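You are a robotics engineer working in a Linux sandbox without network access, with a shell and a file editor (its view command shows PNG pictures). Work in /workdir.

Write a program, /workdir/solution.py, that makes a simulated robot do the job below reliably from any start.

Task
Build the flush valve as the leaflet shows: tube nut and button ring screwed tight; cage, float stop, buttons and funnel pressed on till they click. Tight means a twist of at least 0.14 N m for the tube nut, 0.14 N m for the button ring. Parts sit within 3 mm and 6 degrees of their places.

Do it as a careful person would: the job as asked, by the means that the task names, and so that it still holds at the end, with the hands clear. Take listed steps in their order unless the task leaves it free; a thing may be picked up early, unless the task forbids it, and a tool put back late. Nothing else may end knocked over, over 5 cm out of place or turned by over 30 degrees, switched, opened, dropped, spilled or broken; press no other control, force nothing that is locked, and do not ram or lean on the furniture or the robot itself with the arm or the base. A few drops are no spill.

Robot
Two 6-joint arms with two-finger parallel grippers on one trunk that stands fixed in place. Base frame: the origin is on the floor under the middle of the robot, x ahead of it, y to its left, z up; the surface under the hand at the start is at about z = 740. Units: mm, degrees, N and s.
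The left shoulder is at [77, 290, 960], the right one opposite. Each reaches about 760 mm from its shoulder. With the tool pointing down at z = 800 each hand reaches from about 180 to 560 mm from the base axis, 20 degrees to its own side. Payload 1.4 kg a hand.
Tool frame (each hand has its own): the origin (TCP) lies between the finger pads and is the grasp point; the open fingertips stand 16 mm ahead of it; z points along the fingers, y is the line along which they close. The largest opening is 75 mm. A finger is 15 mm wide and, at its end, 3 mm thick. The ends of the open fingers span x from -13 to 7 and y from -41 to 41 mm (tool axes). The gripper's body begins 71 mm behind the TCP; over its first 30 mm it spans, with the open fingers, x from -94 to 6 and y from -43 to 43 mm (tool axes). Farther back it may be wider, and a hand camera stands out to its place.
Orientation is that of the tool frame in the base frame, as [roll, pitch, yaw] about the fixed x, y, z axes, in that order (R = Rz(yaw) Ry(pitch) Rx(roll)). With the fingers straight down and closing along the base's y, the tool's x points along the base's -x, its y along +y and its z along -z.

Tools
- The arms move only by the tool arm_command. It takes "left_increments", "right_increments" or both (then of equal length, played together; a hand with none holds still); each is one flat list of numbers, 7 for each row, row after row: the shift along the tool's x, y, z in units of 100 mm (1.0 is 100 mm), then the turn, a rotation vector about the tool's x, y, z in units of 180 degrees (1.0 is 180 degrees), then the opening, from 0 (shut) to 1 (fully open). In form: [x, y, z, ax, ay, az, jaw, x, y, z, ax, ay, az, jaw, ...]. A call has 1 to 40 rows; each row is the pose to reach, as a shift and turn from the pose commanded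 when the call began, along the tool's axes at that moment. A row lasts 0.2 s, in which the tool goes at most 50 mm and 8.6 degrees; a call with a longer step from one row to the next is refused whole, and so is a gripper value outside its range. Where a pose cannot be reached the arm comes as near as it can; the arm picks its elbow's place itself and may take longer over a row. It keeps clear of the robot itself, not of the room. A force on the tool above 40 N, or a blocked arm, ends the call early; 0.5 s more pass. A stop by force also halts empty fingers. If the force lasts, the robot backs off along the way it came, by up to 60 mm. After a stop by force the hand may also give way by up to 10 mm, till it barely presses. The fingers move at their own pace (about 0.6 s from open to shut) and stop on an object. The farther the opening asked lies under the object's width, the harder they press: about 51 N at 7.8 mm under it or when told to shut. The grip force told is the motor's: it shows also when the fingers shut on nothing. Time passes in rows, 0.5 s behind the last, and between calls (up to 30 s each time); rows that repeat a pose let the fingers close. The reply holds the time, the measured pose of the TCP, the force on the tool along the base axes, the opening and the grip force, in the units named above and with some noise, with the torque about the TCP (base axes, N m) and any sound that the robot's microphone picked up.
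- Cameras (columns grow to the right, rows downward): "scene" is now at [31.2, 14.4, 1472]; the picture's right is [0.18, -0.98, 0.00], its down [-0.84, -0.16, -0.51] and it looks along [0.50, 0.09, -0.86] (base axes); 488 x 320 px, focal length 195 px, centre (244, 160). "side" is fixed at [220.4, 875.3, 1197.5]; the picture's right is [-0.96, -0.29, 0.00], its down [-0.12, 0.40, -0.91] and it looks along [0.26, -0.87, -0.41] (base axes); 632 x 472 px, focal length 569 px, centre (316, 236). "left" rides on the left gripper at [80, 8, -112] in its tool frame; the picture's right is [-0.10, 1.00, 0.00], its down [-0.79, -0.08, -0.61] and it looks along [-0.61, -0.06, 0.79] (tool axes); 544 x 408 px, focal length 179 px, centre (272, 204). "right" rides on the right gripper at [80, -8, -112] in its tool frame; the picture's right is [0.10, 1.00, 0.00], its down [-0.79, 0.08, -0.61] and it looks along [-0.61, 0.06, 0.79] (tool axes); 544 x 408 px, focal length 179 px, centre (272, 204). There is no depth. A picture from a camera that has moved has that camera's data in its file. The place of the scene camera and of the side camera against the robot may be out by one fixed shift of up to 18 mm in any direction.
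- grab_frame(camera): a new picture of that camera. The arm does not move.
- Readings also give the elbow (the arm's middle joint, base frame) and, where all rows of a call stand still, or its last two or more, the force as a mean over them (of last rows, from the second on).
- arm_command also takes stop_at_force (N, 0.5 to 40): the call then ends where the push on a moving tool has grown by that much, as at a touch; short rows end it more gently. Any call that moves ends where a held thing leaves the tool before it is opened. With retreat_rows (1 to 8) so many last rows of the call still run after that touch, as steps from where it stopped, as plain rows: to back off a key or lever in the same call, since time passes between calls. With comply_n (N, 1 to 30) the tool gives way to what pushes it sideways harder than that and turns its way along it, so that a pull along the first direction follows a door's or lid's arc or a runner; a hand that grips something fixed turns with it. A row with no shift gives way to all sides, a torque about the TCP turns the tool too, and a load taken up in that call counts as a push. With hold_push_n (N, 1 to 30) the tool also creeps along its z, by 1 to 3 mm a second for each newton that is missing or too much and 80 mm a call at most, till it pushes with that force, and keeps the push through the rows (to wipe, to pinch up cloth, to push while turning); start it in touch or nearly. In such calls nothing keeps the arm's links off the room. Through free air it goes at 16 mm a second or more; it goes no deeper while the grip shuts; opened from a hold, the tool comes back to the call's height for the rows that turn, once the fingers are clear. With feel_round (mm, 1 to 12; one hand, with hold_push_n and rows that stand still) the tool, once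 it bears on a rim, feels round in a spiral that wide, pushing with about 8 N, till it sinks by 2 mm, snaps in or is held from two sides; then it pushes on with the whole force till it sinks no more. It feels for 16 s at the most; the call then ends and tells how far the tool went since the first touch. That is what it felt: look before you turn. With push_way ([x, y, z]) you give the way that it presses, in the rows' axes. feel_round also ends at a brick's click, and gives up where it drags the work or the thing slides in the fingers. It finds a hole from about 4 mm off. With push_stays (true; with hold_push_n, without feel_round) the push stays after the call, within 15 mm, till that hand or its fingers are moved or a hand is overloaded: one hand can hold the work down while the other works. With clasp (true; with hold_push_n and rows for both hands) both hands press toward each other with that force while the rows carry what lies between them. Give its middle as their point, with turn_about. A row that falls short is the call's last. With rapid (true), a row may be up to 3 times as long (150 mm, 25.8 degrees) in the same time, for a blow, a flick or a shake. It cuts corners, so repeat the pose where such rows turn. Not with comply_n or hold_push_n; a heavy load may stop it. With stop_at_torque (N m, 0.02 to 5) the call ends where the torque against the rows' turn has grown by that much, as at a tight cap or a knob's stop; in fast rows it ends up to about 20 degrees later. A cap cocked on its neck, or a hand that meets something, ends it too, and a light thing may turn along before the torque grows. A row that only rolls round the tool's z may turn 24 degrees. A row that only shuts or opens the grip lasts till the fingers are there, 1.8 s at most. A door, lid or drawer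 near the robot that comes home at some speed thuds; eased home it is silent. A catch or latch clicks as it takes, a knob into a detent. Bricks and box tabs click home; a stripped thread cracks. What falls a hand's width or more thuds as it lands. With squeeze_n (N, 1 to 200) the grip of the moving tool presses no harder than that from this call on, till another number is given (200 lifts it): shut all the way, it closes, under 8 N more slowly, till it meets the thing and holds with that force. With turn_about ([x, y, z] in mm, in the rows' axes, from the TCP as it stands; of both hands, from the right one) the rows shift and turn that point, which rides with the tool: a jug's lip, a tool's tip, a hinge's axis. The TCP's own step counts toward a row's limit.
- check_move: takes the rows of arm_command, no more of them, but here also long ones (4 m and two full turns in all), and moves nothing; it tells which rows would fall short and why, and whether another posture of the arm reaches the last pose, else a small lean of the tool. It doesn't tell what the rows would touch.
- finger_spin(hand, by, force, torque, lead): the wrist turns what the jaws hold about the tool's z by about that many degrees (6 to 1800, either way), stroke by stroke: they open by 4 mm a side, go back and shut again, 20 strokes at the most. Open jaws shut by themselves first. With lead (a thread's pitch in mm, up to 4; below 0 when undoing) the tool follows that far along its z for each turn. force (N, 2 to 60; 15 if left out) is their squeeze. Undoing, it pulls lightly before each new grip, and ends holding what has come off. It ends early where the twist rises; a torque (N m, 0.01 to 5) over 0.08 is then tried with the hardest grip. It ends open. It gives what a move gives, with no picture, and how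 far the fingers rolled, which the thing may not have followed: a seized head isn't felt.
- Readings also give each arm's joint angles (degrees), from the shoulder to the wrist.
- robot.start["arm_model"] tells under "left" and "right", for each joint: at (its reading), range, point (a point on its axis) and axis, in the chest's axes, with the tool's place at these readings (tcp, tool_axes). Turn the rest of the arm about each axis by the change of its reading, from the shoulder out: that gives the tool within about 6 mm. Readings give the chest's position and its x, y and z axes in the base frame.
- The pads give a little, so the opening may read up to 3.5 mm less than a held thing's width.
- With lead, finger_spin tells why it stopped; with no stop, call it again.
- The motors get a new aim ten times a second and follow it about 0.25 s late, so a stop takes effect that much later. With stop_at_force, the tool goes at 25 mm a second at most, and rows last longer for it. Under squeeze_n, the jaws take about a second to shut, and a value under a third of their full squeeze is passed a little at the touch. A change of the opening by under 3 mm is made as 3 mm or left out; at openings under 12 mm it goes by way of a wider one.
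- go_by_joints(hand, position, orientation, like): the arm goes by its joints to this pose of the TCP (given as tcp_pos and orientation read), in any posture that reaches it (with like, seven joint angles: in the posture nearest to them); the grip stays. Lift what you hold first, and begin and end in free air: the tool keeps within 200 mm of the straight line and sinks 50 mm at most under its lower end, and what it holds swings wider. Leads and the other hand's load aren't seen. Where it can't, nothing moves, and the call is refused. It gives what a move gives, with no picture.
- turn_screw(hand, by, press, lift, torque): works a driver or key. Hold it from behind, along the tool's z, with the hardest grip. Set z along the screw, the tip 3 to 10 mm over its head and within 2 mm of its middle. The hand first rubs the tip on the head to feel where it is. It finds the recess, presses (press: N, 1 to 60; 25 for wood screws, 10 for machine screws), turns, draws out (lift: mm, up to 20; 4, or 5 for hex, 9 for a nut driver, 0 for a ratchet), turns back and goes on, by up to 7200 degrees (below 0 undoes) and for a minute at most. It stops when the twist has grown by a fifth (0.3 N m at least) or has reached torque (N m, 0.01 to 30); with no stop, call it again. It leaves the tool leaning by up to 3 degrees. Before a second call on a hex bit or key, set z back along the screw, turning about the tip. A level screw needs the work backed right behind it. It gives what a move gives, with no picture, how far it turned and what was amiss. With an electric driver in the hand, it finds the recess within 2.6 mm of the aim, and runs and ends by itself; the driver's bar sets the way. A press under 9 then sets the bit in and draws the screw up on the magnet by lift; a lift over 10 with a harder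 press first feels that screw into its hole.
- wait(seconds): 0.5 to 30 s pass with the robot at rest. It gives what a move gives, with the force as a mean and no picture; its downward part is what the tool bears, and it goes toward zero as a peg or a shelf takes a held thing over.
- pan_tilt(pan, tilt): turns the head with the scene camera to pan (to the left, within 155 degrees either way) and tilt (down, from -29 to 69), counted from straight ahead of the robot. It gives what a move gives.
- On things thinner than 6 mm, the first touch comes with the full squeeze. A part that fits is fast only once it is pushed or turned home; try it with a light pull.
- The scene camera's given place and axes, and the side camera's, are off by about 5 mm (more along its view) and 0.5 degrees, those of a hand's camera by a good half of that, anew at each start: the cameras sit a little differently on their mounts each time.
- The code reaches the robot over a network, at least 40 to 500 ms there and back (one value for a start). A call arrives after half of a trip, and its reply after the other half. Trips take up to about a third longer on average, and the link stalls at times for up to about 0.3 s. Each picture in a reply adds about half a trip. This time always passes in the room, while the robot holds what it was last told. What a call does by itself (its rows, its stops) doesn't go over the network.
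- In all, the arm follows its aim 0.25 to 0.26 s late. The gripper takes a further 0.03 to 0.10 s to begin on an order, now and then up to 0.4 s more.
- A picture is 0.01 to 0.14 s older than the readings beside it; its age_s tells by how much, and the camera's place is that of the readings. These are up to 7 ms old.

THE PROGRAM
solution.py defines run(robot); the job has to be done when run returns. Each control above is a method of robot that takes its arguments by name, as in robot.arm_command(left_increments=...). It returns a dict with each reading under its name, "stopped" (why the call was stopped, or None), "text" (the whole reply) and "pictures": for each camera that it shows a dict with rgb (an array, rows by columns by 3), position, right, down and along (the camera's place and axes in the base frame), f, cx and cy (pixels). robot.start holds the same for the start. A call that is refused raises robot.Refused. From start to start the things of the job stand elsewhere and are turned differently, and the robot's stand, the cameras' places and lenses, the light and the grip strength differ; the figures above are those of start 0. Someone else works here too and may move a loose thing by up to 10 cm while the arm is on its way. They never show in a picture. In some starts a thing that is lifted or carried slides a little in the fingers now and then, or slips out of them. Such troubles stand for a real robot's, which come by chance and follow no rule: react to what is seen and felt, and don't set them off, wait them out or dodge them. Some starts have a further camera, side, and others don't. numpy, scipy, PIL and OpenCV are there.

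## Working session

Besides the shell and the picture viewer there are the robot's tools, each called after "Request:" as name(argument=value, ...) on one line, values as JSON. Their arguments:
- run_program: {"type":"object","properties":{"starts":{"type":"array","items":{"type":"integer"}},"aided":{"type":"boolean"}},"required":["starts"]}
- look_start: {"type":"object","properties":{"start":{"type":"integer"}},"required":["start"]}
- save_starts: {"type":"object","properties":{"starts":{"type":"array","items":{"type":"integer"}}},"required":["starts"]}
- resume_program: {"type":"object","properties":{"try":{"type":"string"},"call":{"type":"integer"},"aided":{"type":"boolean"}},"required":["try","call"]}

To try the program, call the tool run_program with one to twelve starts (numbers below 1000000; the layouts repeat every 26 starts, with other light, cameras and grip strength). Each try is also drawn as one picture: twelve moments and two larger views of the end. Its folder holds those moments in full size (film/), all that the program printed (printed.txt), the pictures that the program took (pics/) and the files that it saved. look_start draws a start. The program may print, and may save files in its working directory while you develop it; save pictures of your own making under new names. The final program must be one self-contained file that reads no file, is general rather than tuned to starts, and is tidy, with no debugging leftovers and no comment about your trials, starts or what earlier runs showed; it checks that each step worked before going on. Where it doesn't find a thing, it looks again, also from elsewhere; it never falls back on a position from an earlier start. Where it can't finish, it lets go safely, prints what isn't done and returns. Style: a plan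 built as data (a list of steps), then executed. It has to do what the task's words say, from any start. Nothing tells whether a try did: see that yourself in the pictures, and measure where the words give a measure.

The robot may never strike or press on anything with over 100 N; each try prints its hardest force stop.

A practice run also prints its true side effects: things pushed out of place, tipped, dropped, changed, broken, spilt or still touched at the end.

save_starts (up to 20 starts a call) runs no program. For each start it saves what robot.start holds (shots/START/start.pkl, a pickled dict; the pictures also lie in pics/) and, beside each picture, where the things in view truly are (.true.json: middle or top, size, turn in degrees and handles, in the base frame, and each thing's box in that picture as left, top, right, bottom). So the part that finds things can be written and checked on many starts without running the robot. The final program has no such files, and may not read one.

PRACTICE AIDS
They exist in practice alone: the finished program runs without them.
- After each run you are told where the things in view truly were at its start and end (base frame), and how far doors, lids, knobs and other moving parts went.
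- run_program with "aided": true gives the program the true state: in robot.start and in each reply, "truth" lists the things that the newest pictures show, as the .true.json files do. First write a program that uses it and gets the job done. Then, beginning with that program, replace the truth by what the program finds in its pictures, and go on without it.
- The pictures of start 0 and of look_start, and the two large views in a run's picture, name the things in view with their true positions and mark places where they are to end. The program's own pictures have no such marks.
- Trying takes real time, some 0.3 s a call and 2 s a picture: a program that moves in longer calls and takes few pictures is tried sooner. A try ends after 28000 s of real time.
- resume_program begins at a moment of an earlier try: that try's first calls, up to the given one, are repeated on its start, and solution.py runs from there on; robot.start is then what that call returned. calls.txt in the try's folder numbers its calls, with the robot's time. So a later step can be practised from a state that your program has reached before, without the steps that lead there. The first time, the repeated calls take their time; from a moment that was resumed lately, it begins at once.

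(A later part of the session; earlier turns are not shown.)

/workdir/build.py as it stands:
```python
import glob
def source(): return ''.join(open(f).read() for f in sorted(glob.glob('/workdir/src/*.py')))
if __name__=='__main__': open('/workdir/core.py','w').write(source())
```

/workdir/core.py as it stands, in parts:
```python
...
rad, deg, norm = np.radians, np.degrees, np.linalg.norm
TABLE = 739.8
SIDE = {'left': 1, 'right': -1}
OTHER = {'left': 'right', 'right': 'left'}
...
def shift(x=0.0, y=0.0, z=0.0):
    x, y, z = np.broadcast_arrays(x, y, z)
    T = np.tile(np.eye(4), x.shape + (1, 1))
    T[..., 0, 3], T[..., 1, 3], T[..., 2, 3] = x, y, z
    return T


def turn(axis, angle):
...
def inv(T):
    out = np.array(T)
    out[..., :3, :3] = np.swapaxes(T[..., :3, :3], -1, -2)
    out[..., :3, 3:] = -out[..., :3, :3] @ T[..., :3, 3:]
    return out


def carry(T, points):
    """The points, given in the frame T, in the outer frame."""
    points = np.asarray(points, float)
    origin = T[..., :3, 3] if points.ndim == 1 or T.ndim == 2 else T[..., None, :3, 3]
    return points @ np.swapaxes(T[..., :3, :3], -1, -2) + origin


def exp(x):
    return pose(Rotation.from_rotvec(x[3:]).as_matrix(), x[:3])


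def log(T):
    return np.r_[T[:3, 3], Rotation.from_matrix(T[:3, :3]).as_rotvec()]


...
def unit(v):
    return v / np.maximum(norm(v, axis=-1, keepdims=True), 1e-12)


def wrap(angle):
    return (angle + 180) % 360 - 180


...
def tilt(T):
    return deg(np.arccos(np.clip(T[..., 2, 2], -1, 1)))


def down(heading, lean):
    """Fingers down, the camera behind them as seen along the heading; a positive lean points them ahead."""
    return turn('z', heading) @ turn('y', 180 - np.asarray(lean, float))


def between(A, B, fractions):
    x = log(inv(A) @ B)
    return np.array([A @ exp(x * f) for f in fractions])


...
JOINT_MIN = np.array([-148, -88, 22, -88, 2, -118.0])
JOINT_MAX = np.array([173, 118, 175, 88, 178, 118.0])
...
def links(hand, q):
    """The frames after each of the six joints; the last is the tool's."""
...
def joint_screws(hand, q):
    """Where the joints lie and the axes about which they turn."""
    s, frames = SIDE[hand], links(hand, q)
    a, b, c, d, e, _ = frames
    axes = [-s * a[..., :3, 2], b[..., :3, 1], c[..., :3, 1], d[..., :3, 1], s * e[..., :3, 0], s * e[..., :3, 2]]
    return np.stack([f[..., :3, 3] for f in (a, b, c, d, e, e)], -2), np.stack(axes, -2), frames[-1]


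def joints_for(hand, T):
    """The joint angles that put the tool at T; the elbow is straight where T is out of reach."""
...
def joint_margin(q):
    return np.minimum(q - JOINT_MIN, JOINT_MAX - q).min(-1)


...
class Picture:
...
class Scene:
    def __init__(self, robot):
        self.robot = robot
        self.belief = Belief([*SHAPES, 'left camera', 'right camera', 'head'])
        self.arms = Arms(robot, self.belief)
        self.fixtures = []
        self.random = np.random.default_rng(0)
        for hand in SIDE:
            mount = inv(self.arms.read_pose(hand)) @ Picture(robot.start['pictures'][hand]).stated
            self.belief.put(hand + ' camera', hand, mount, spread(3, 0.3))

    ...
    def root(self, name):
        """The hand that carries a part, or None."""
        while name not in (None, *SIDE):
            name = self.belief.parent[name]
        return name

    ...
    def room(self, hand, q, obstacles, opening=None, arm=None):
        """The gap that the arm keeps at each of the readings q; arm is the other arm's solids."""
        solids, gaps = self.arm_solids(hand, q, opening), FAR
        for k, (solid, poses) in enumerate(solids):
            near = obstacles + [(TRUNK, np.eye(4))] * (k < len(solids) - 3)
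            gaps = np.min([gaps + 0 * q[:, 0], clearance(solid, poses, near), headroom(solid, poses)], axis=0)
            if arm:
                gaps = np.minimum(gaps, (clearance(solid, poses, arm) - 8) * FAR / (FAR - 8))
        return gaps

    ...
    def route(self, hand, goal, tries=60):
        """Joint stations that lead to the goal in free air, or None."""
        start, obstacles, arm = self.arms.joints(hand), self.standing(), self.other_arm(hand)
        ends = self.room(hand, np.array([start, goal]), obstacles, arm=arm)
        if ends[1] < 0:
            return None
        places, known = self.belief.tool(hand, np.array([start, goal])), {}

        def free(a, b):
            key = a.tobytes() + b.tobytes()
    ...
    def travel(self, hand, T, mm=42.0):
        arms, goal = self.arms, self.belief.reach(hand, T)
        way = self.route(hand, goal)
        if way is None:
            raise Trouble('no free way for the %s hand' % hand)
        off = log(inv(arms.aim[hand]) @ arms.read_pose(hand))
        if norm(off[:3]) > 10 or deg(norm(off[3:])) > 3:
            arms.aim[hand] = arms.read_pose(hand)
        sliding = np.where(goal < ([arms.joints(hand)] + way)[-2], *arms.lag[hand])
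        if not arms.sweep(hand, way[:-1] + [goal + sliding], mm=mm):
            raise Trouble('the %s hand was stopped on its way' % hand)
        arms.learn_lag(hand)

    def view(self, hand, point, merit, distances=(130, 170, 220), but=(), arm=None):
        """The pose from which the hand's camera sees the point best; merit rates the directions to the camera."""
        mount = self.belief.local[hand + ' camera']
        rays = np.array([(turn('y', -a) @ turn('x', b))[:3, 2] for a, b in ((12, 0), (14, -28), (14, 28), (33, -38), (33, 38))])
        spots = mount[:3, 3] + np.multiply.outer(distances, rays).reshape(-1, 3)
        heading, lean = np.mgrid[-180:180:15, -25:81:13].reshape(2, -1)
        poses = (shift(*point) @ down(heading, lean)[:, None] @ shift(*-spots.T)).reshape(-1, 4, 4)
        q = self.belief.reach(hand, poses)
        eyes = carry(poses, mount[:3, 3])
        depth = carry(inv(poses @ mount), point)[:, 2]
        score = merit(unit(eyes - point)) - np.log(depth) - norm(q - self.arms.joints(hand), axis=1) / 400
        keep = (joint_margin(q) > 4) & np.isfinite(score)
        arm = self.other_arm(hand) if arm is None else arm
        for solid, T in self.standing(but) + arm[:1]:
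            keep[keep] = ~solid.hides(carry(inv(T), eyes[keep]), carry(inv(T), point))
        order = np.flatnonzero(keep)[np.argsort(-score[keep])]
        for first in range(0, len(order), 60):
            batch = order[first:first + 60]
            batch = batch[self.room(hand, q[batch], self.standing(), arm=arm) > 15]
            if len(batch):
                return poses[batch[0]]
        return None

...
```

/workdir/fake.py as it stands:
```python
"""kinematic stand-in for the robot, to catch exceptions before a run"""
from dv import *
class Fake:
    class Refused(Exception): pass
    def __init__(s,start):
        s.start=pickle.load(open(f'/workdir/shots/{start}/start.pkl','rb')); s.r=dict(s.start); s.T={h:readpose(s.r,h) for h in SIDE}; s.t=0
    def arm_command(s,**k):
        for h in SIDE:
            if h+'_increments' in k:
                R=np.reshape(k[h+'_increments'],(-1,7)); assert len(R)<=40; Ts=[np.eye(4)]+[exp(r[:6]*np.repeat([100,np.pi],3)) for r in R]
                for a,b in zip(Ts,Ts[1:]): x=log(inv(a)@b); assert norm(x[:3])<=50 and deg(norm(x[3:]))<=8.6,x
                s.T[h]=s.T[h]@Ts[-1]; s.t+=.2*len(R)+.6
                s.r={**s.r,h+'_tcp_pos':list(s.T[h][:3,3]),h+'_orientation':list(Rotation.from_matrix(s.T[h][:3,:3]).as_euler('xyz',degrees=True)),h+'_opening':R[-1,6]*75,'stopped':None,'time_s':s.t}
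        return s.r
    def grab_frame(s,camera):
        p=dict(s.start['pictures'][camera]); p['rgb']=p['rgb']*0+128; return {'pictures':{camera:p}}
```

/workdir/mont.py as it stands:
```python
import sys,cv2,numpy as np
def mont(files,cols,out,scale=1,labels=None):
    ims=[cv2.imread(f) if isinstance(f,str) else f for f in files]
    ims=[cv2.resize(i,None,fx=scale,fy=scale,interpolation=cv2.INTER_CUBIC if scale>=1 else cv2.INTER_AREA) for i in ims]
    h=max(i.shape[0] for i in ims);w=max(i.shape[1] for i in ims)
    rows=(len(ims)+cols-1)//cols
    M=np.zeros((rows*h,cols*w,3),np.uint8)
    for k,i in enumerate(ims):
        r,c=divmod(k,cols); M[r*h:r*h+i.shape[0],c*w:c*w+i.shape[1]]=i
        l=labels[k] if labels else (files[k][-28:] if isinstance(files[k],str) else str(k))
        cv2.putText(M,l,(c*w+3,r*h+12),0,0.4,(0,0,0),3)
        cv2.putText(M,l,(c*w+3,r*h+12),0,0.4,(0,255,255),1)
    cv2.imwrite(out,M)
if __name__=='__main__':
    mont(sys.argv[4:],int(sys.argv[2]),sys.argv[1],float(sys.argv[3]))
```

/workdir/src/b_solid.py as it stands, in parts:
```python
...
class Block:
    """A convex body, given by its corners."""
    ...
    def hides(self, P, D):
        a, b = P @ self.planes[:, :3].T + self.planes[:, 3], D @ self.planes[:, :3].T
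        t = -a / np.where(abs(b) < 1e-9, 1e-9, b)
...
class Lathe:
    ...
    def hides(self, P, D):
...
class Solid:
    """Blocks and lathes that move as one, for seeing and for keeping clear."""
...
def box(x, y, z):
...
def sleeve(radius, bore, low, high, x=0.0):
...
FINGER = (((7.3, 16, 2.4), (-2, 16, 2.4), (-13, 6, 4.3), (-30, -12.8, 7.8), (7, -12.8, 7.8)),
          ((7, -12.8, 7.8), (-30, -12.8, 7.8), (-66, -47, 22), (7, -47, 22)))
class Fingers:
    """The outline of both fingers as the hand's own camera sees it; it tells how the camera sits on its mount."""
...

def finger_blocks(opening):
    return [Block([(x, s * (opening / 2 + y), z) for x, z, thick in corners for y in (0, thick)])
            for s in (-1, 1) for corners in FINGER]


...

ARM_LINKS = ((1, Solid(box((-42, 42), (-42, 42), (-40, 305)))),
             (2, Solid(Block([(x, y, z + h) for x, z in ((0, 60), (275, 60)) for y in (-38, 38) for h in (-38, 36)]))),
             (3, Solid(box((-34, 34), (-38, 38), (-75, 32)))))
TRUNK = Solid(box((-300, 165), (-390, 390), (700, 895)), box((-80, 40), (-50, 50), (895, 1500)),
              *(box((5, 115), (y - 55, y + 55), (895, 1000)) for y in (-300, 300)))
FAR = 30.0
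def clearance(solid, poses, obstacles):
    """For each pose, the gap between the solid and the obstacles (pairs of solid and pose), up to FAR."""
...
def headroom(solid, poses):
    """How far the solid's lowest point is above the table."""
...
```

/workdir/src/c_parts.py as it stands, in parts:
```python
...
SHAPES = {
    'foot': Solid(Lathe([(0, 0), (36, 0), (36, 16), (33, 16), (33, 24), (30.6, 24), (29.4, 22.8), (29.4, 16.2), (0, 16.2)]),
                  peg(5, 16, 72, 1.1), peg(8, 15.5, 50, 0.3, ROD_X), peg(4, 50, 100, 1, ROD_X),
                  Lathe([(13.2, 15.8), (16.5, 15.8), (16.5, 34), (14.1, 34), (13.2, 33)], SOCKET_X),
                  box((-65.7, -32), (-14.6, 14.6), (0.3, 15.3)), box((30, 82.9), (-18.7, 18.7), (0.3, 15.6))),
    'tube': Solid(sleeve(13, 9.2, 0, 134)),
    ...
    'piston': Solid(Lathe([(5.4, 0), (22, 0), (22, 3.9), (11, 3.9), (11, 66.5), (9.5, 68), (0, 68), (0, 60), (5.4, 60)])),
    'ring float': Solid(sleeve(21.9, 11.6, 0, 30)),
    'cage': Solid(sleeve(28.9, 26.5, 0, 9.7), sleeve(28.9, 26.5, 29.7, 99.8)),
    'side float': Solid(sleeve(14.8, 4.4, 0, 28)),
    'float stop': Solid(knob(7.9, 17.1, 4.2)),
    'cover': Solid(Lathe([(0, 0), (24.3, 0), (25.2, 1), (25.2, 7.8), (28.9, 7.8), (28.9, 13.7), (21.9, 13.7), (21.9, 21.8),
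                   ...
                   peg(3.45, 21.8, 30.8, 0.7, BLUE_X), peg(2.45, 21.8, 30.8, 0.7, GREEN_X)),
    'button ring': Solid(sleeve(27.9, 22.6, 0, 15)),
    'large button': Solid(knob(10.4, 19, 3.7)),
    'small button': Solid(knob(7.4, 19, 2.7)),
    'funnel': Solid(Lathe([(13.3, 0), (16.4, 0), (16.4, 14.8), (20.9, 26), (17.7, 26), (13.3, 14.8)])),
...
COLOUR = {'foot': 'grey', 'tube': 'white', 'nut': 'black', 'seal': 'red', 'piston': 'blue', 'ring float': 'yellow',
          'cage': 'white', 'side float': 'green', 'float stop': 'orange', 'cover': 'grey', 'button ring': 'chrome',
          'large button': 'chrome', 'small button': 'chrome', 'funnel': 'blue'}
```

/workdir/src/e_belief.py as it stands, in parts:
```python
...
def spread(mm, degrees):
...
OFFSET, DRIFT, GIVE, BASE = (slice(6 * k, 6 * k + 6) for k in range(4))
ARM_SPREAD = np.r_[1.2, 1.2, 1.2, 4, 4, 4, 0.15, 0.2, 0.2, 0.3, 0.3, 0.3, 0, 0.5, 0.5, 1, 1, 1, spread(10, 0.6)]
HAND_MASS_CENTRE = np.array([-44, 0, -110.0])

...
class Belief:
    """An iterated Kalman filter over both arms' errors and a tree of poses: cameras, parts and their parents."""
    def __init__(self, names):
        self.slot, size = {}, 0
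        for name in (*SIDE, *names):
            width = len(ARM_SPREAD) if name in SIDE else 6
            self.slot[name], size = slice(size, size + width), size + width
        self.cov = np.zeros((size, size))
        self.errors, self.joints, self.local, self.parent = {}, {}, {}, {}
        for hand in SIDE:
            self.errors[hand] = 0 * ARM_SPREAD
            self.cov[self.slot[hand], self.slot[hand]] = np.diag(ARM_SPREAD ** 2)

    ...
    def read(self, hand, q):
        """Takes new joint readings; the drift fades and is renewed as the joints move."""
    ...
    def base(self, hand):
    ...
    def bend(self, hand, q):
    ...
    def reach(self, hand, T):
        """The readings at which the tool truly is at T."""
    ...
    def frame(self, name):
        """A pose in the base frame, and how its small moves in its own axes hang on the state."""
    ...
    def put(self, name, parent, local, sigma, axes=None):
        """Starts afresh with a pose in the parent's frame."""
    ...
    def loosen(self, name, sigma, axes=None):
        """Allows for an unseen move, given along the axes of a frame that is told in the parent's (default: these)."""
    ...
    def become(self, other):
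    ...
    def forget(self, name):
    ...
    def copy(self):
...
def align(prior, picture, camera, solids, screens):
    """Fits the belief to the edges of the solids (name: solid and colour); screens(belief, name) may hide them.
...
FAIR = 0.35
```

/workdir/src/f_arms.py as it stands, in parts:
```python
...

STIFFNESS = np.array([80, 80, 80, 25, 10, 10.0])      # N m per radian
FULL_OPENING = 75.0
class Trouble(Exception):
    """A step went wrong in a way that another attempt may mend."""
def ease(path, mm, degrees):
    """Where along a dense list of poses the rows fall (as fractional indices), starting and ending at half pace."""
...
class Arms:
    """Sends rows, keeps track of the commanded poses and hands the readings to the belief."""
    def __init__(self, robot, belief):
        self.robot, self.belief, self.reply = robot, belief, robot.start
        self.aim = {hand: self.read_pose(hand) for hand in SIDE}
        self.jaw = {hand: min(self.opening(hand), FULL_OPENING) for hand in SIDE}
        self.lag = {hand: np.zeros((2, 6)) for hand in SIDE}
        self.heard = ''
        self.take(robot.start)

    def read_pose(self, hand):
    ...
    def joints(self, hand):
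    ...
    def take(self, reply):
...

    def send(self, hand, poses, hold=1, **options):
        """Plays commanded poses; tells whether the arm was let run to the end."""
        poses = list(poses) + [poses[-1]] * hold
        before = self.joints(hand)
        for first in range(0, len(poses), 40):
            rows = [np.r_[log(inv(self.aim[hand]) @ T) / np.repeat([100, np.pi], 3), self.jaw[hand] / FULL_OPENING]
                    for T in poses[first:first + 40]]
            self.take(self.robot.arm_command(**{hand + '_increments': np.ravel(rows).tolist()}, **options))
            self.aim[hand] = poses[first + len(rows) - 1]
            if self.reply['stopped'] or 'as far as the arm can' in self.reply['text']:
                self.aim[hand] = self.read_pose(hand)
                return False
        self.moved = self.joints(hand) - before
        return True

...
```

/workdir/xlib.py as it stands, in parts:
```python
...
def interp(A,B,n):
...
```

```bash
cd /workdir && python3 - <<'E'
s=open('src/b_solid.py').read()
a=s.index("def finger_blocks"); b=s.index("ARM_LINKS")
s=s[:a]+'''def finger_blocks(opening, corners):
    return [Block([(x, s * (opening / 2 + y), z) for x, z, thick in corners for y in (0, thick)]) for s in (-1, 1)]


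@lru_cache(maxsize=None)
def gripper(hand, opening):
    """The fingertips, the rest of the gripper, and the camera on its stalk."""
    y, half = 8 * SIDE[hand], opening / 2 + 23
    return (Solid(*finger_blocks(opening, FINGER[0])),
            Solid(*finger_blocks(opening, FINGER[1]), box((-92, 8), (-half, half), (-60, -45)),
                  box((-94, 8), (-46, 46), (-86, -58)), sleeve(30, 0, -190, -86, -44),
                  box((-140, -44), (-30, 30), (-205, -135))),
            Solid(box((-20, 75), (-10, 10), (-128, -112)), box((70, 99), (y - 13, y + 13), (-135, -105))))


'''+s[b:]
open('src/b_solid.py','w').write(s)
E
cat >> src/c_parts.py <<'E'
KEYED = ('foot', 'cover')         # all other parts are round

# Where a part is gripped: height on its axis, width there, and how far along the fingers the pads meet it.
GRIPS = {'foot': [(50, 10, 4)], 'tube': [(108, 26, 7)], 'nut': [(9.5, 41.8, 9)], 'seal': [(10, 19, 11.5)],
         'piston': [(50, 22, 7)], 'ring float': [(19, 43.8, 7)], 'cage': [(82, 57.8, 4)],
         'side float': [(17, 29.6, 7)], 'float stop': [(10, 15.8, 10), (9, 15.8, 13)], 'cover': [(18.5, 43.8, 12.5)],
         'button ring': [(9, 55.8, 9)], 'large button': [(13, 20.8, 11.5)], 'small button': [(12.5, 14.8, 13)],
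         'funnel': [(25, 41.8, 7)]}
LEANS, HEADINGS = np.arange(-180, 180, 5.0), np.arange(-180, 180, 15.0)
PAD_X = 2.0


@dataclass(frozen=True)
class Grasp:
    height: float
    width: float
    depth: float
    lean: float

    def tool(self, heading):
        """The tool's pose in the part's frame."""
        return shift(z=self.height) @ down(heading, self.lean) @ shift(-PAD_X, 0, -self.depth)

    def opening(self, spare):
        return min(round(self.width + 2 * spare), 75)


@lru_cache(maxsize=None)
def grasps(name):
    """The grasps of a part, and for each of them and each heading whether the open hand is clear of the part."""
    every, clear = [], []
    for grip in GRIPS[name]:
        here = [Grasp(*grip, lean) for lean in LEANS]
        poses = np.array([g.tool(HEADINGS if name in KEYED else HEADINGS[:1]) for g in here])
        tips, *rest = (clearance(solid, poses.reshape(-1, 4, 4), [(SHAPES[name], np.eye(4))]).reshape(len(here), -1)
                       for solid in gripper('left', here[0].opening(4)))
        every += here
        clear += list((tips > 0.3) & (np.min(rest, axis=0) > 3) & (HEADINGS == HEADINGS))
    return every, np.array(clear)
E
cat > src/g_scene.py <<'E'


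# ---------------------------------------------------------------- the scene

def best_first(merit):
    order = np.argsort(-merit, axis=None)
    return order[np.isfinite(merit.flat[order])]


class Scene:
    """What stands where, and the moves and views that this leaves free."""

    def __init__(self, robot):
        self.robot = robot
        self.belief = Belief([*SHAPES, 'left camera', 'right camera', 'head'])
        self.arms = Arms(robot, self.belief)
        self.fixtures = []
        self.random = np.random.default_rng(0)
        for hand in SIDE:
            mount = inv(self.arms.read_pose(hand)) @ Picture(robot.start['pictures'][hand]).stated
            self.belief.put(hand + ' camera', hand, mount, spread([2, 2, 5], 0.3), mount)

    def parts(self):
        return [name for name in SHAPES if name in self.belief]

    def root(self, name):
        """The hand that carries a part, or None."""
        while name not in (None, *SIDE):
            name = self.belief.parent[name]
        return name

    def arm_solids(self, hand, q, opening=None):
        """The solids of an arm and their poses at the readings q; with an opening given, of the empty hand."""
        belief = self.belief
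        frames = [belief.base(hand) @ T for T in links(hand, q + belief.bend(hand, q))]
        held = [(SHAPES[name], frames[-1] @ inv(belief[hand]) @ belief[name])
                for name in self.parts() if self.root(name) == hand and opening is None]
        solids = gripper(hand, opening or round(self.arms.opening(hand)))
        return [(solid, frames[-1]) for solid in solids] + held + [(solid, frames[k]) for k, solid in ARM_LINKS]

    def other_arm(self, hand):
        return self.arm_solids(OTHER[hand], self.arms.joints(OTHER[hand]))

    def standing(self, but=()):
        return self.fixtures + [(SHAPES[name], self.belief[name]) for name in self.parts()
                                if name not in but and not self.root(name)]

    def room(self, hand, q, obstacles, opening=None, arm=None):
        """The gap that the arm keeps at each of the readings q; arm is the other arm's solids.

        With an opening given the hand is at work, and its fingertips may come closer than the rest.
        """
        solids, least = self.arm_solids(hand, q, opening), np.full(len(q), FAR)
        for k, (solid, poses) in enumerate(solids):
            near = obstacles + [(TRUNK, np.eye(4))] * (k < len(solids) - len(ARM_LINKS))
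            gaps = np.minimum(clearance(solid, poses, near), headroom(solid, poses))
            least = np.minimum(least, 3 * gaps + 1.5 if opening and k == 0 else gaps)
            if arm:
                least = np.minimum(least, (clearance(solid, poses, arm) - 8) * FAR / (FAR - 8))
        return least

    def ease_of(self, hand, poses, obstacles, opening, rise, arm=None):
        """How comfortably the hand works at each pose and up to rise mm above it; -inf where it can't."""
        merit, flat = np.full(poses.shape[:-2], -np.inf), poses.reshape(-1, 4, 4)
        k = np.flatnonzero(flat[:, 2, 2] < 0.1)
        q, raised = self.belief.reach(hand, flat[k]), self.belief.reach(hand, shift(z=rise) @ flat[k])
        margin = np.minimum(joint_margin(q), joint_margin(raised))
        margin[abs(q - raised).max(1) > 60] = 0
        keep = (margin > 5) & np.all([headroom(solid, flat[k]) > 0.5 for solid in gripper(hand, opening)], axis=0)
        k, margin = k[keep], margin[keep]
        gap = self.room(hand, q[keep], obstacles, opening, arm)
        slant = 180 - tilt(flat[k])
        merit.flat[k] = np.where(gap > 3, -12 / gap.clip(3, 15) - 10 / margin.clip(5, 30) - (slant / 40) ** 2, -np.inf)
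        return merit

    def grasp_merits(self, hand, name, T, spare, rise, obstacles):
        """Rates every grasp and heading for the part at T."""
        every, clear = grasps(name)
        merit = np.full(clear.shape, -np.inf)
        for width in {g.width for g in every}:
            rows = [k for k, g in enumerate(every) if g.width == width and clear[k].any()]
            poses = T @ np.array([every[k].tool(HEADINGS) for k in rows])
            usable = clear[rows] & (abs(poses[..., 2, 1]) < 0.2)
            rated = np.full(usable.shape, -np.inf)
            rated[usable] = self.ease_of(hand, poses[usable], obstacles, every[rows[0]].opening(spare), rise)
            merit[rows] = rated
        return merit

    def route(self, hand, goal, tries=60):
        """Joint stations that lead to the goal in free air, or None."""
        start, obstacles, arm = self.arms.joints(hand), self.standing(), self.other_arm(hand)
        ends = self.room(hand, np.array([start, goal]), obstacles, arm=arm)
        if ends[1] < 0:
            return None
        places, known = self.belief.tool(hand, np.array([start, goal])), {}

        def free(a, b):
            key = a.tobytes() + b.tobytes()
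            if key not in known:
                q = np.linspace(a, b, int(abs(b - a).max() / 2.5) + 3)
                away = norm(self.belief.tool(hand, q)[:, None, :3, 3] - places[:, :3, 3], axis=2)
                wanted = np.minimum(18, (ends - 1.5 + 0.12 * away).min(1))
                known[key] = (self.room(hand, q, obstacles, arm=arm) >= wanted).all()
            return known[key]

        def raised(k, height, jitter=0.0):
            q = self.belief.reach(hand, shift(z=max(height - places[k, 2, 3], 25)) @ places[k])
            return (q + jitter * self.random.normal(size=6)).clip(JOINT_MIN + 4, JOINT_MAX - 4)

        ups = [[[]] + [[raised(k, z)] for z in (0, 880, 940, 1000, 1070)] for k in (0, 1)]
        ways = [a + b for a in ups[0] for b in ups[1]]
        ways += [ups[0][self.random.integers(6)] + [raised(k % 2, 1020, 22.0)] + ups[1][self.random.integers(6)]
                 for k in range(tries)]
        ways = [[start, *way, goal] for way in ways]
        for way in sorted(ways, key=lambda w: norm(np.diff(w, axis=0), axis=1).sum() + 12 * len(w)):
            if all(free(a, b) for a, b in zip(way, way[1:])):
                return way[1:]
        return None

    def travel(self, hand, T, mm=42.0):
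        """Takes the hand to T through free air, and the other hand out of its way if need be."""
        arms, goal = self.arms, self.belief.reach(hand, T)
        way = self.route(hand, goal)
        if way is None and not self.parked(OTHER[hand]) and T is not PARK[hand]:
            self.park(OTHER[hand])
            way = self.route(hand, goal)
        if way is None:
            raise Trouble('no free way for the %s hand' % hand)
        if not arms.sweep(hand, way, mm):
            raise Trouble('the %s hand was stopped on its way' % hand)

    def parked(self, hand):
        return norm((self.belief[hand] - PARK[hand])[:3, 3]) < 50

    def park(self, hand):
        if not self.parked(hand):
            self.travel(hand, PARK[hand])

    def view(self, hand, point, merit, distances=(130, 170, 220), but=(), arm=None):
        """The pose from which the hand's camera sees the point best; merit rates the directions to the camera."""
        mount = self.belief.local[hand + ' camera']
        rays = np.array([(turn('y', -a) @ turn('x', b))[:3, 2] for a, b in ((14, -28), (14, 28), (33, -38), (33, 38), (0, -40), (0, 40))])
        spots = mount[:3, 3] + np.multiply.outer(distances, rays).reshape(-1, 3)
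        heading, lean = np.mgrid[-180:180:15, -25:81:13].reshape(2, -1)
        poses = (shift(*point) @ down(heading, lean)[:, None] @ shift(*-spots.T)).reshape(-1, 4, 4)
        poses = np.r_[poses, [self.belief[hand]]]
        q = self.belief.reach(hand, poses)
        eyes, seen = carry(poses, mount[:3, 3]), carry(inv(poses @ mount), point)
        score = merit(unit(eyes - point)) - np.log(seen[:, 2].clip(1)) - norm(q - self.arms.joints(hand), axis=1) / 400
        score[-1] += 0.3 if (abs(seen[-1, :2]) < seen[-1, 2] * [1.1, 0.8]).all() else -np.inf
        keep = (joint_margin(q) > 4) & np.isfinite(score)
        arm = self.other_arm(hand) if arm is None else arm
        for solid, T in self.standing(but) + arm[1:2]:
            keep[keep] = ~solid.hides(carry(inv(T), eyes[keep]), carry(inv(T), point))
        keep[-1] &= not any(solid.hides(mount[None, :3, 3], carry(inv(poses[-1]), point))[0]
                            for solid, _ in self.arm_solids(hand, q[-1])[:2])
        order = best_first(np.where(keep, score, -np.inf))
        for first in range(0, len(order), 60):
            batch = order[first:first + 60]
            batch = batch[self.room(hand, q[batch], self.standing(), arm=arm) > 15]
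            if len(batch):
                return poses[batch[0]]
        return None

    def shoot(self, hand):
        return Picture(self.robot.grab_frame(camera=hand)['pictures'][hand])

    def look(self, hand, doubt=None):
        """Takes a picture and fits the belief to it; returns how well it bears out each part in view."""
        return self.study(self.shoot(hand), hand, doubt)

    def study(self, picture, hand, doubt=None):
        """With doubt, a part and a spread, it also tries whether that part has moved by so much."""
        solids = {name: (SHAPES[name], COLOUR[name]) for name in self.parts()}
        own, other = gripper(hand, round(self.arms.opening(hand)))[:2], self.other_arm(hand)
        other = other[:3] + other[-len(ARM_LINKS):]

        @lru_cache(maxsize=1)
        def placed(belief):
            return {name: (SHAPES[name], belief[name]) for name in solids}, [(solid, belief[hand]) for solid in own]

        def screens(belief, name):
            parts, fingers = placed(belief)
            return [v for n, v in parts.items() if n != name] + fingers + other

        belief, rating = align(self.belief, picture, hand + ' camera', solids, screens)
        if doubt and doubt[0] in rating and rating[doubt[0]][1] < 0.8:
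            loose = self.belief.copy()
            loose.loosen(*doubt)
            loose, second = align(loose, picture, hand + ' camera', solids, screens)
            if second[doubt[0]][1] > max(rating[doubt[0]][1] + 0.12, FAIR):
                belief, rating = loose, second
        self.belief.become(belief)
        return rating

    def calibrate(self, hand, picture):
        """Fits the camera's place on the hand to the outline of the empty fingers."""
        fingers = {hand: (Fingers(self.arms.opening(hand)), 'black')}
        belief, rating = align(self.belief, picture, hand + ' camera', fingers, lambda *_: [])
        if rating[hand][1] > 0.7:
            self.belief.become(belief)
        return rating[hand][1] > 0.7


PARK = {hand: shift(200, 480 * side, 1000) @ down(30 * side, 0) for hand, side in SIDE.items()}
E
python3 - <<'E'
s=open('/workdir/src/f_arms.py').read()
a=s.index("    def send("); 
s=s[:a]+'''    def send(self, hand, joints, hold=1, **options):
        """Commands a list of joint angles, row by row; tells whether the arm was let run to the end."""
        poses = [self.aim[hand]]
        for T in links(hand, np.clip(joints, JOINT_MIN - 3, JOINT_MAX + 0.5))[-1]:
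            x = log(inv(poses[-1]) @ T)
            count = int(max(norm(x[:3]) / 48, deg(norm(x[3:])) / 8.3)) + 1
            poses += list(between(poses[-1], T, np.arange(1, count + 1) / count))
        return self.play(hand, poses[1:] + poses[-1:] * hold, **options)

    def play(self, hand, poses, **options):
        for first in range(0, len(poses), 40):
            rows = [np.r_[log(inv(self.aim[hand]) @ T) / np.repeat([100, np.pi], 3), self.jaw[hand] / FULL_OPENING]
                    for T in poses[first:first + 40]]
            self.take(self.robot.arm_command(**{hand + '_increments': np.ravel(rows).tolist()}, **options))
            self.aim[hand] = poses[first + len(rows) - 1]
            if self.reply['stopped'] or 'as far as the arm can' in self.reply['text']:
                self.aim[hand] = self.read_pose(hand)
                return False
        return True

    def commanded(self, hand):
        return joints_for(hand, self.aim[hand])

    def trail(self, hand):
        return self.commanded(hand) - self.joints(hand)

    def sweep(self, hand, stations, mm):
        """Moves by the joints through free air, and notes how far each trails its command one way or the other."""
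        off = log(inv(self.aim[hand]) @ self.read_pose(hand))
        if norm(off[:3]) > 12 or deg(norm(off[3:])) > 3:
            self.aim[hand] = self.read_pose(hand)
        last = stations[-1] - ([self.joints(hand)] + stations)[-2]
        stations = [self.commanded(hand), *stations[:-1], stations[-1] + np.where(last < 0, *self.lag[hand])]
        rows = [a + (b - a) * at / 40 for a, b in zip(stations, stations[1:])
                for at in ease(links(hand, np.linspace(a, b, 41))[-1], mm, 7.5)]
        if not self.send(hand, rows):
            return False
        for row, sign in zip(self.lag[hand], (-1, 1)):
            row += (sign * last > 1) * 0.25 * (self.trail(hand) - row).clip(-1, 1)
        return True

    def yielding(self, hand, q, point, force):
        """How far the joints give when the hand exerts a force at a point of the tool."""
        points, axes, T = joint_screws(hand, q)
        return COMPLIANCE * (np.cross(axes, carry(T, point)[..., None, :] - points) @ force) / 1000

    def follow(self, hand, path, mm=12.0, degrees=7.0, hold=1, push=None, **options):
        """Takes the true tool along a dense list of poses, leading the joints by their friction.

        push is a point of the tool and a force that the hand is to exert there all along.
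        """
        at, q = ease(path, mm, degrees), self.belief.reach(hand, path)
        q = np.stack([np.interp(at, np.arange(len(path)), column) for column in q.T], 1)
        lag, now, rows = self.lag[hand], self.joints(hand), []
        trail = self.trail(hand)
        trail = np.where(abs(trail - lag.mean(0)) < 1.0, trail, lag.mean(0))
        for goal in q:
            step = goal - now
            extra = (np.where(step < 0, *lag) - trail) * (1 - np.exp(-abs(step) / 0.2))
            trail, now = trail + np.where((abs(step) > 1) | (extra * step > 0), extra, 0), goal
            rows.append(goal + trail)
        return self.send(hand, rows + (self.yielding(hand, q, *push) if push else 0 * q), hold, **options)

    def line(self, hand, T, **options):
        """Takes the true tool straight to T."""
        return self.follow(hand, between(self.belief[hand], T, np.linspace(0, 1, 9)), **options)

    def grip(self, hand, opening, squeeze=200):
        self.jaw[hand] = float(np.clip(opening, 0, FULL_OPENING))
        self.play(hand, [self.aim[hand]], squeeze_n=squeeze)
'''
s=s.replace("STIFFNESS = np.array([80, 80, 80, 25, 10, 10.0])      # N m per radian","COMPLIANCE = np.array([0.8, 0.82, 0.82, 2.9, 6.3, 6.3])      # degrees per N m")
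s=s.replace("self.lag = {hand: np.zeros((2, 6)) for hand in SIDE}","self.lag = {hand: np.outer([-1, 1], [0.08, 0.25, 0.1, 0.2, 0.15, 0.12]) for hand in SIDE}")
open('/workdir/src/f_arms.py','w').write(s)
s=open('/workdir/src/e_belief.py').read()
s=s.replace("            self.errors[hand] = 0 * ARM_SPREAD\n","            self.errors[hand] = ARM_USUAL\n")
s=s.replace("HAND_MASS_CENTRE =","ARM_USUAL = np.r_[np.zeros(12), 0, 0.05, 0.05, 0.4, 0.5, 0, spread(0, [0, -0.7, 0])]\nHAND_MASS_CENTRE =")
s=s.replace("0, 0.5, 0.5, 1, 1, 1, spread(10, 0.6)]","0, 0.3, 0.3, 0.6, 0.6, 0.6, spread(10, 0.6)]")
open('/workdir/src/e_belief.py','w').write(s)
E
cat > t5.py <<'E'
from dv import *
from fake import Fake
S=Scene(Fake(5)); B=S.belief
SEAT={'tube':(64,16,34),'nut':(64,24,150),'seal':(0,16,72),'piston':(0,30,72),'ring float':(0,34,98),'cage':(0,16,98),'side float':(-50,50,100),'float stop':(-50,90,100),'cover':(0,108,142),'button ring':(0,122,139),'small button':(12,130,139),'large button':(-10,130,139),'funnel':(64,140,150)}
def rng(v): 
    return '%d..%d'%(min(v),max(v)) if len(v) else '-'
for x,y,yaw in eval(sys.argv[1]):
    for n in S.parts(): B.forget(n)
    F=shift(x,y,TABLE)@turn('z',yaw); B.put('foot',None,F,spread(1,1)); print('==',x,y,yaw)
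    for n,(sx,z,en) in SEAT.items():
        T=F@shift(sx,0,z); out=''; t=time.time()
        for h in SIDE:
            m=S.grasp_merits(h,n,T,4,en-z+12,S.standing()); ev,_=grasps(n); ok=np.isfinite(m); L=np.array([g.lean for g in ev])
            k=np.unravel_index(m.argmax(),m.shape)
            out+='%s best %5.1f lean %3d hd %4d leans %-9s n %3d maxrun %3d | '%(h[0],m.max(),L[k[0]],wrap(HEADINGS[k[1]]+yaw),rng(L[ok.any(1)]),ok.sum(),15*(ok.sum(1).max()-1))
        print('%-12s'%n,out,'%.2f'%(time.time()-t)); B.put(n,None,T,spread(1,1))
E
python3 t5.py "[(350,-60,-90),(420,-120,-90),(350,-60,-45)]"
```

```text
== 350 -60 -90
tube         l best  -1.4 lean  20 hd  -60 leans -75..90   n 166 maxrun 135 | r best  -1.1 lean   5 hd  -15 leans -80..85   n 327 maxrun 240 |  0.37
nut          l best  -inf lean -180 hd   90 leans -         n   0 maxrun -15 | r best  -2.0 lean -35 hd  -75 leans -45..-25  n  18 maxrun  45 |  0.37
seal         l best  -inf lean -180 hd   90 leans -         n   0 maxrun -15 | r best  -inf lean -180 hd   90 leans -         n   0 maxrun -15 |  0.29
piston       l best  -1.5 lean   0 hd   30 leans -30..80   n 120 maxrun 150 | r best  -1.1 lean   5 hd   90 leans -30..75   n 130 maxrun 165 |  0.37
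ring float   l best  -4.2 lean  35 hd  -90 leans 35..65    n   4 maxrun  15 | r best  -2.2 lean  10 hd   75 leans -15..65   n  19 maxrun  30 |  0.53
cage         l best  -1.4 lean  20 hd  -75 leans -70..75   n 112 maxrun 120 | r best  -1.2 lean  10 hd   45 leans -30..75   n 102 maxrun 135 |  0.35
side float   l best  -1.4 lean -15 hd   60 leans -60..70   n  66 maxrun  60 | r best  -1.3 lean   0 hd   90 leans -30..10   n  33 maxrun  90 |  0.48
float stop   l best  -1.3 lean  15 hd  -90 leans -70..85   n 414 maxrun 210 | r best  -1.2 lean   5 hd   90 leans -35..75   n 289 maxrun 210 |  0.66
cover        l best  -1.5 lean -10 hd   60 leans -15..10   n  36 maxrun 165 | r best  -1.2 lean  10 hd   45 leans -15..10   n  76 maxrun 225 |  0.38
button ring  l best  -1.5 lean  15 hd  -45 leans -60..90   n 231 maxrun 225 | r best  -1.3 lean   0 hd  135 leans -40..85   n 232 maxrun 225 |  0.40
small button l best  -1.5 lean  20 hd  -90 leans -40..80   n 130 maxrun 165 | r best  -1.7 lean   5 hd  -60 leans -40..70   n 176 maxrun 225 |  0.39
large button l best  -2.7 lean  35 hd  -90 leans -15..90   n  56 maxrun  90 | r best  -1.7 lean  20 hd   90 leans -30..75   n  76 maxrun 120 |  0.44
funnel       l best  -1.5 lean  25 hd  -75 leans -45..90   n 148 maxrun 135 | r best  -1.2 lean  10 hd   30 leans -80..85   n 315 maxrun 240 |  0.18
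== 420 -120 -90
tube         l best  -2.1 lean  40 hd  -60 leans 35..95    n  93 maxrun 135 | r best  -1.2 lean   5 hd   15 leans -80..85   n 330 maxrun 225 |  0.06
nut          l best  -inf lean -180 hd   90 leans -         n   0 maxrun -15 | r best  -2.0 lean -35 hd  -90 leans -45..-25  n  17 maxrun  45 |  0.13
seal         l best  -inf lean -180 hd   90 leans -         n   0 maxrun -15 | r best  -inf lean -180 hd   90 leans -         n   0 maxrun -15 |  0.08
piston       l best  -1.7 lean  30 hd  -75 leans -65..80   n  81 maxrun 120 | r best  -1.2 lean   5 hd   90 leans -65..80   n 137 maxrun 150 |  0.17
ring float   l best  -4.1 lean -45 hd -165 leans -45..65   n   6 maxrun  15 | r best  -2.2 lean  10 hd   75 leans 0..65     n  18 maxrun  30 |  0.19
cage         l best  -1.8 lean  30 hd  -60 leans -70..85   n  82 maxrun 105 | r best  -1.3 lean  15 hd   60 leans -50..80   n 107 maxrun 120 |  0.12
side float   l best  -1.7 lean -20 hd   60 leans -60..70   n  57 maxrun  60 | r best  -1.3 lean   0 hd   90 leans -45..45   n  38 maxrun  90 |  0.20
float stop   l best  -1.4 lean  20 hd  -75 leans -70..85   n 305 maxrun 150 | r best  -1.2 lean  10 hd   90 leans -70..85   n 340 maxrun 195 |  0.37
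cover        l best  -inf lean -180 hd   90 leans -         n   0 maxrun -15 | r best  -1.2 lean  10 hd   30 leans -15..10   n  68 maxrun 225 |  0.02
button ring  l best  -2.0 lean  30 hd  -45 leans -60..95   n 132 maxrun 135 | r best  -1.3 lean   0 hd  -75 leans -65..90   n 246 maxrun 225 |  0.17
small button l best  -2.0 lean  35 hd  -90 leans -40..80   n  38 maxrun  45 | r best  -1.7 lean  10 hd  -75 leans -35..70   n 164 maxrun 225 |  0.16
large button l best  -2.7 lean  35 hd  -90 leans 30..90    n  35 maxrun  60 | r best  -1.7 lean  20 hd   90 leans -30..75   n  82 maxrun 120 |  0.19
funnel       l best  -2.2 lean  40 hd  -60 leans 40..95    n  84 maxrun 105 | r best  -1.2 lean  10 hd   15 leans -80..85   n 307 maxrun 225 |  0.13
== 350 -60 -45
tube         l best  -1.5 lean  20 hd  -45 leans -80..90   n 156 maxrun 135 | r best  -1.2 lean  10 hd  -15 leans -80..85   n 309 maxrun 240 |  0.07
nut          l best  -2.6 lean -35 hd   60 leans -45..-25  n   6 maxrun  15 | r best  -2.0 lean -35 hd  -75 leans -45..-25  n  16 maxrun  45 |  0.15
seal         l best  -inf lean -180 hd  135 leans -         n   0 maxrun -15 | r best  -inf lean -180 hd  135 leans -         n   0 maxrun -15 |  0.13
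piston       l best  -1.4 lean -10 hd -150 leans -65..80   n 160 maxrun 180 | r best  -1.1 lean   0 hd  135 leans -35..75   n 131 maxrun 135 |  0.21
ring float   l best  -2.2 lean -35 hd   45 leans -55..65   n  22 maxrun  15 | r best  -2.2 lean  10 hd  120 leans 0..65     n  17 maxrun  30 |  0.27
cage         l best  -1.4 lean  20 hd  -60 leans -70..80   n 132 maxrun 150 | r best  -1.3 lean  10 hd   90 leans -35..75   n 127 maxrun 120 |  0.16
side float   l best  -2.3 lean  40 hd  -45 leans 30..70    n  23 maxrun  30 | r best  -1.1 lean   0 hd  135 leans -35..45   n  40 maxrun  75 |  0.29
float stop   l best  -1.3 lean  15 hd  -45 leans -70..85   n 379 maxrun 195 | r best  -1.1 lean   0 hd  135 leans -35..75   n 261 maxrun 195 |  0.46
cover        l best  -1.5 lean -10 hd   60 leans -15..10   n  36 maxrun 165 | r best  -1.2 lean  10 hd   45 leans -15..10   n  76 maxrun 225 |  0.03
button ring  l best  -1.5 lean  15 hd  -45 leans -80..90   n 249 maxrun 225 | r best  -1.3 lean   0 hd  -60 leans -40..85   n 247 maxrun 225 |  0.25
small button l best  -1.4 lean  20 hd  -45 leans -40..80   n 127 maxrun 165 | r best  -1.5 lean -15 hd  135 leans -45..80   n 183 maxrun 225 |  0.20
large button l best  -2.7 lean  35 hd  -45 leans 5..90     n  42 maxrun  60 | r best  -1.8 lean -20 hd  -45 leans -35..75   n  95 maxrun 135 |  0.23
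funnel       l best  -1.6 lean  25 hd  -45 leans -75..95   n 145 maxrun 135 | r best  -1.2 lean  10 hd   30 leans -80..85   n 301 maxrun 210 |  0.17
```

```bash
cd /workdir && cat > t6.py <<'E'
from dv import *
from fake import Fake
S=Scene(Fake(5)); B=S.belief
F=shift(350,-60,TABLE)@turn('z',-90); B.put('foot',None,F,spread(1,1)); B.put('tube',None,F@shift(64,0,16),spread(1,1))
def show(n,T,lean,h='right',sp=4):
    g=Grasp(*GRIPS[n][0],lean); P=T@g.tool(HEADINGS); q=B.reach(h,P); print(n,lean); print(' hd    ',' '.join('%4d'%v for v in HEADINGS)); print(' margin',' '.join('%4d'%v for v in joint_margin(q)));print(' raised',' '.join('%4d'%v for v in joint_margin(B.reach(h,shift(z=138)@P))))
    for k,(s,Ts) in enumerate(S.arm_solids(h,q,g.opening(sp))[:3]):
        for m in S.parts(): 
            c=clearance(s,Ts,[(SHAPES[m],B[m])])
            if c.min()<8: print(' %d %-4s'%(k,m[:4]),' '.join('%4d'%v for v in c))
show('nut',F@shift(64,0,24),-30)
B.put('nut',None,F@shift(64,0,24),spread(1,1))
show('seal',F@shift(0,0,16),-25);show('seal',F@shift(0,0,16),0);show('seal',F@shift(0,0,16),25)
print(LEANS[grasps('seal')[1][:,0]])
E
python3 t6.py
```

```text
nut -30
 hd     -180 -165 -150 -135 -120 -105  -90  -75  -60  -45  -30  -15    0   15   30   45   60   75   90  105  120  135  150  165
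 margin   22   32   44   37   20    1  -18  -39  -59  -43  -22   -2   17   34   46   34   23   15    8    3    1    3    7   13
 raised    0    8   18   29   19    1  -18  -39  -60  -42  -22   -2   17   31   20    9    0   -7  -14  -20  -22  -20  -15   -8
 0 foot    8    8    6    4    3    3    3    5    7    8    8    8    8    8    8    8    7    5    3    3    3    4    6    8
 1 foot   -6   -5    0   -3    5   12   20   20   20   20   20   20   20   20   20   20   20   20   20   12    5   -3    0   -6
seal -25
 hd     -180 -165 -150 -135 -120 -105  -90  -75  -60  -45  -30  -15    0   15   30   45   60   75   90  105  120  135  150  165
 margin   15   25   36   41   25    8  -10  -29  -49  -55  -35  -16    2   20   37   39   28   18    9    2   -1   -2    1    7
 raised   -7    2   12   22   25    7  -10  -29  -49  -54  -35  -15    2   20   25   14    4   -5  -15  -29  -30  -30  -29  -18
 0 foot   -3   -3   -3   -3   -3   -3   -3   -3   -3   -3   -3   -3   -3   -3   -3   -3   -3   -3   -3   -3   -3   -3   -3   -3
 0 tube   30   30   30   30   30   30   30   27   21   11    6    9   15    9    6   11   21   27   30   30   30   30   30   30
 0 nut    30   30   30   27   26   25   23   20   13    3   -1    1    7    1   -1    3   13   20   23   25   26   27   30   30
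 1 foot   -1   -5   -5   -3   -2    7    9    9    9    6    1    2    5    2    1    6    9    9    9    7   -1   -3   -5   -5
 1 tube   30   30   30   30   30   30   16    4   -1   -1   -1   -1   -1   -1   -1   -1   -1    4   16   30   30   30   30   30
 1 nut    30   30   30   30   30   27   24   20   11    0   -3   -2    0   -2   -3    0   11   20   24   27   30   30   30   30
 2 tube   25   25   29   30   30   30   30   30   30   22    9   -1   -1   -1    9   22   30   30   30   29   27   24   23   24
seal 0
 hd     -180 -165 -150 -135 -120 -105  -90  -75  -60  -45  -30  -15    0   15   30   45   60   75   90  105  120  135  150  165
 margin   45   46   44   29   14   -1  -17  -34  -51  -55  -38  -22   -5   10   25   40   47   45   44   43   42   42   43   43
 raised   18   19   21   22   14   -1  -17  -34  -51  -55  -38  -21   -5   10   22   21   20   18   17   17   16   16   16   17
 0 foot   -2   -2   -2   -2   -2   -2   -2   -2   -2   -2   -2   -2   -2   -2   -2   -2   -2   -2   -2   -2   -2   -2   -2   -2
 1 foot    0   -3   -2   -2   -1   -1    0    3    8    8    8    8    8    8    8    8    8    3    0    0   -1   -2   -2   -3
 1 tube   30   30   30   26   14    6    5    2   -1   -1   -1   -1   -1   -1   -1   -1   -1    2    5    6   14   26   30   30
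 2 tube   -1    0    8   22   30   30   30   30   30   29   27   27   29   27   27   29   30   30   30   30   30   20    3    0
seal 25
 hd     -180 -165 -150 -135 -120 -105  -90  -75  -60  -45  -30  -15    0   15   30   45   60   75   90  105  120  135  150  165
 margin   58   49   33   16    0  -14  -28  -41  -54  -57  -44  -31  -17   -3   12   28   44   59   55   53   51   51   52   54
 raised   40   32   24   15    0  -14  -28  -41  -54  -57  -44  -31  -17   -3   12   21   30   38   44   49   52   52   50   46
 0 foot   -3   -3   -3   -3   -3   -3   -3   -3   -3   -3   -3   -3   -3   -3   -3   -3   -3   -3   -3   -3   -3   -3   -3   -3
 1 foot    8    8    6    0    4    7    1   -1   -1   -2    0    3    4    3    0   -2   -3   -1    2    6    4    0    6    8
 1 tube    4    2   -1   -1   -1    2    4    2   -1   -1   -1   -1   -1   -1   -1   -1   -1    2    4    2   -1   -1    0    2
 2 tube   -1   -1    8   22   30   30   30   30   30   30   30   30   30   30   30   30   30   30   30   30   30   22    9    0
[-30. -25. -20. -15. -10.  -5.   0.   5.  10.  15.  85.  90.]
```

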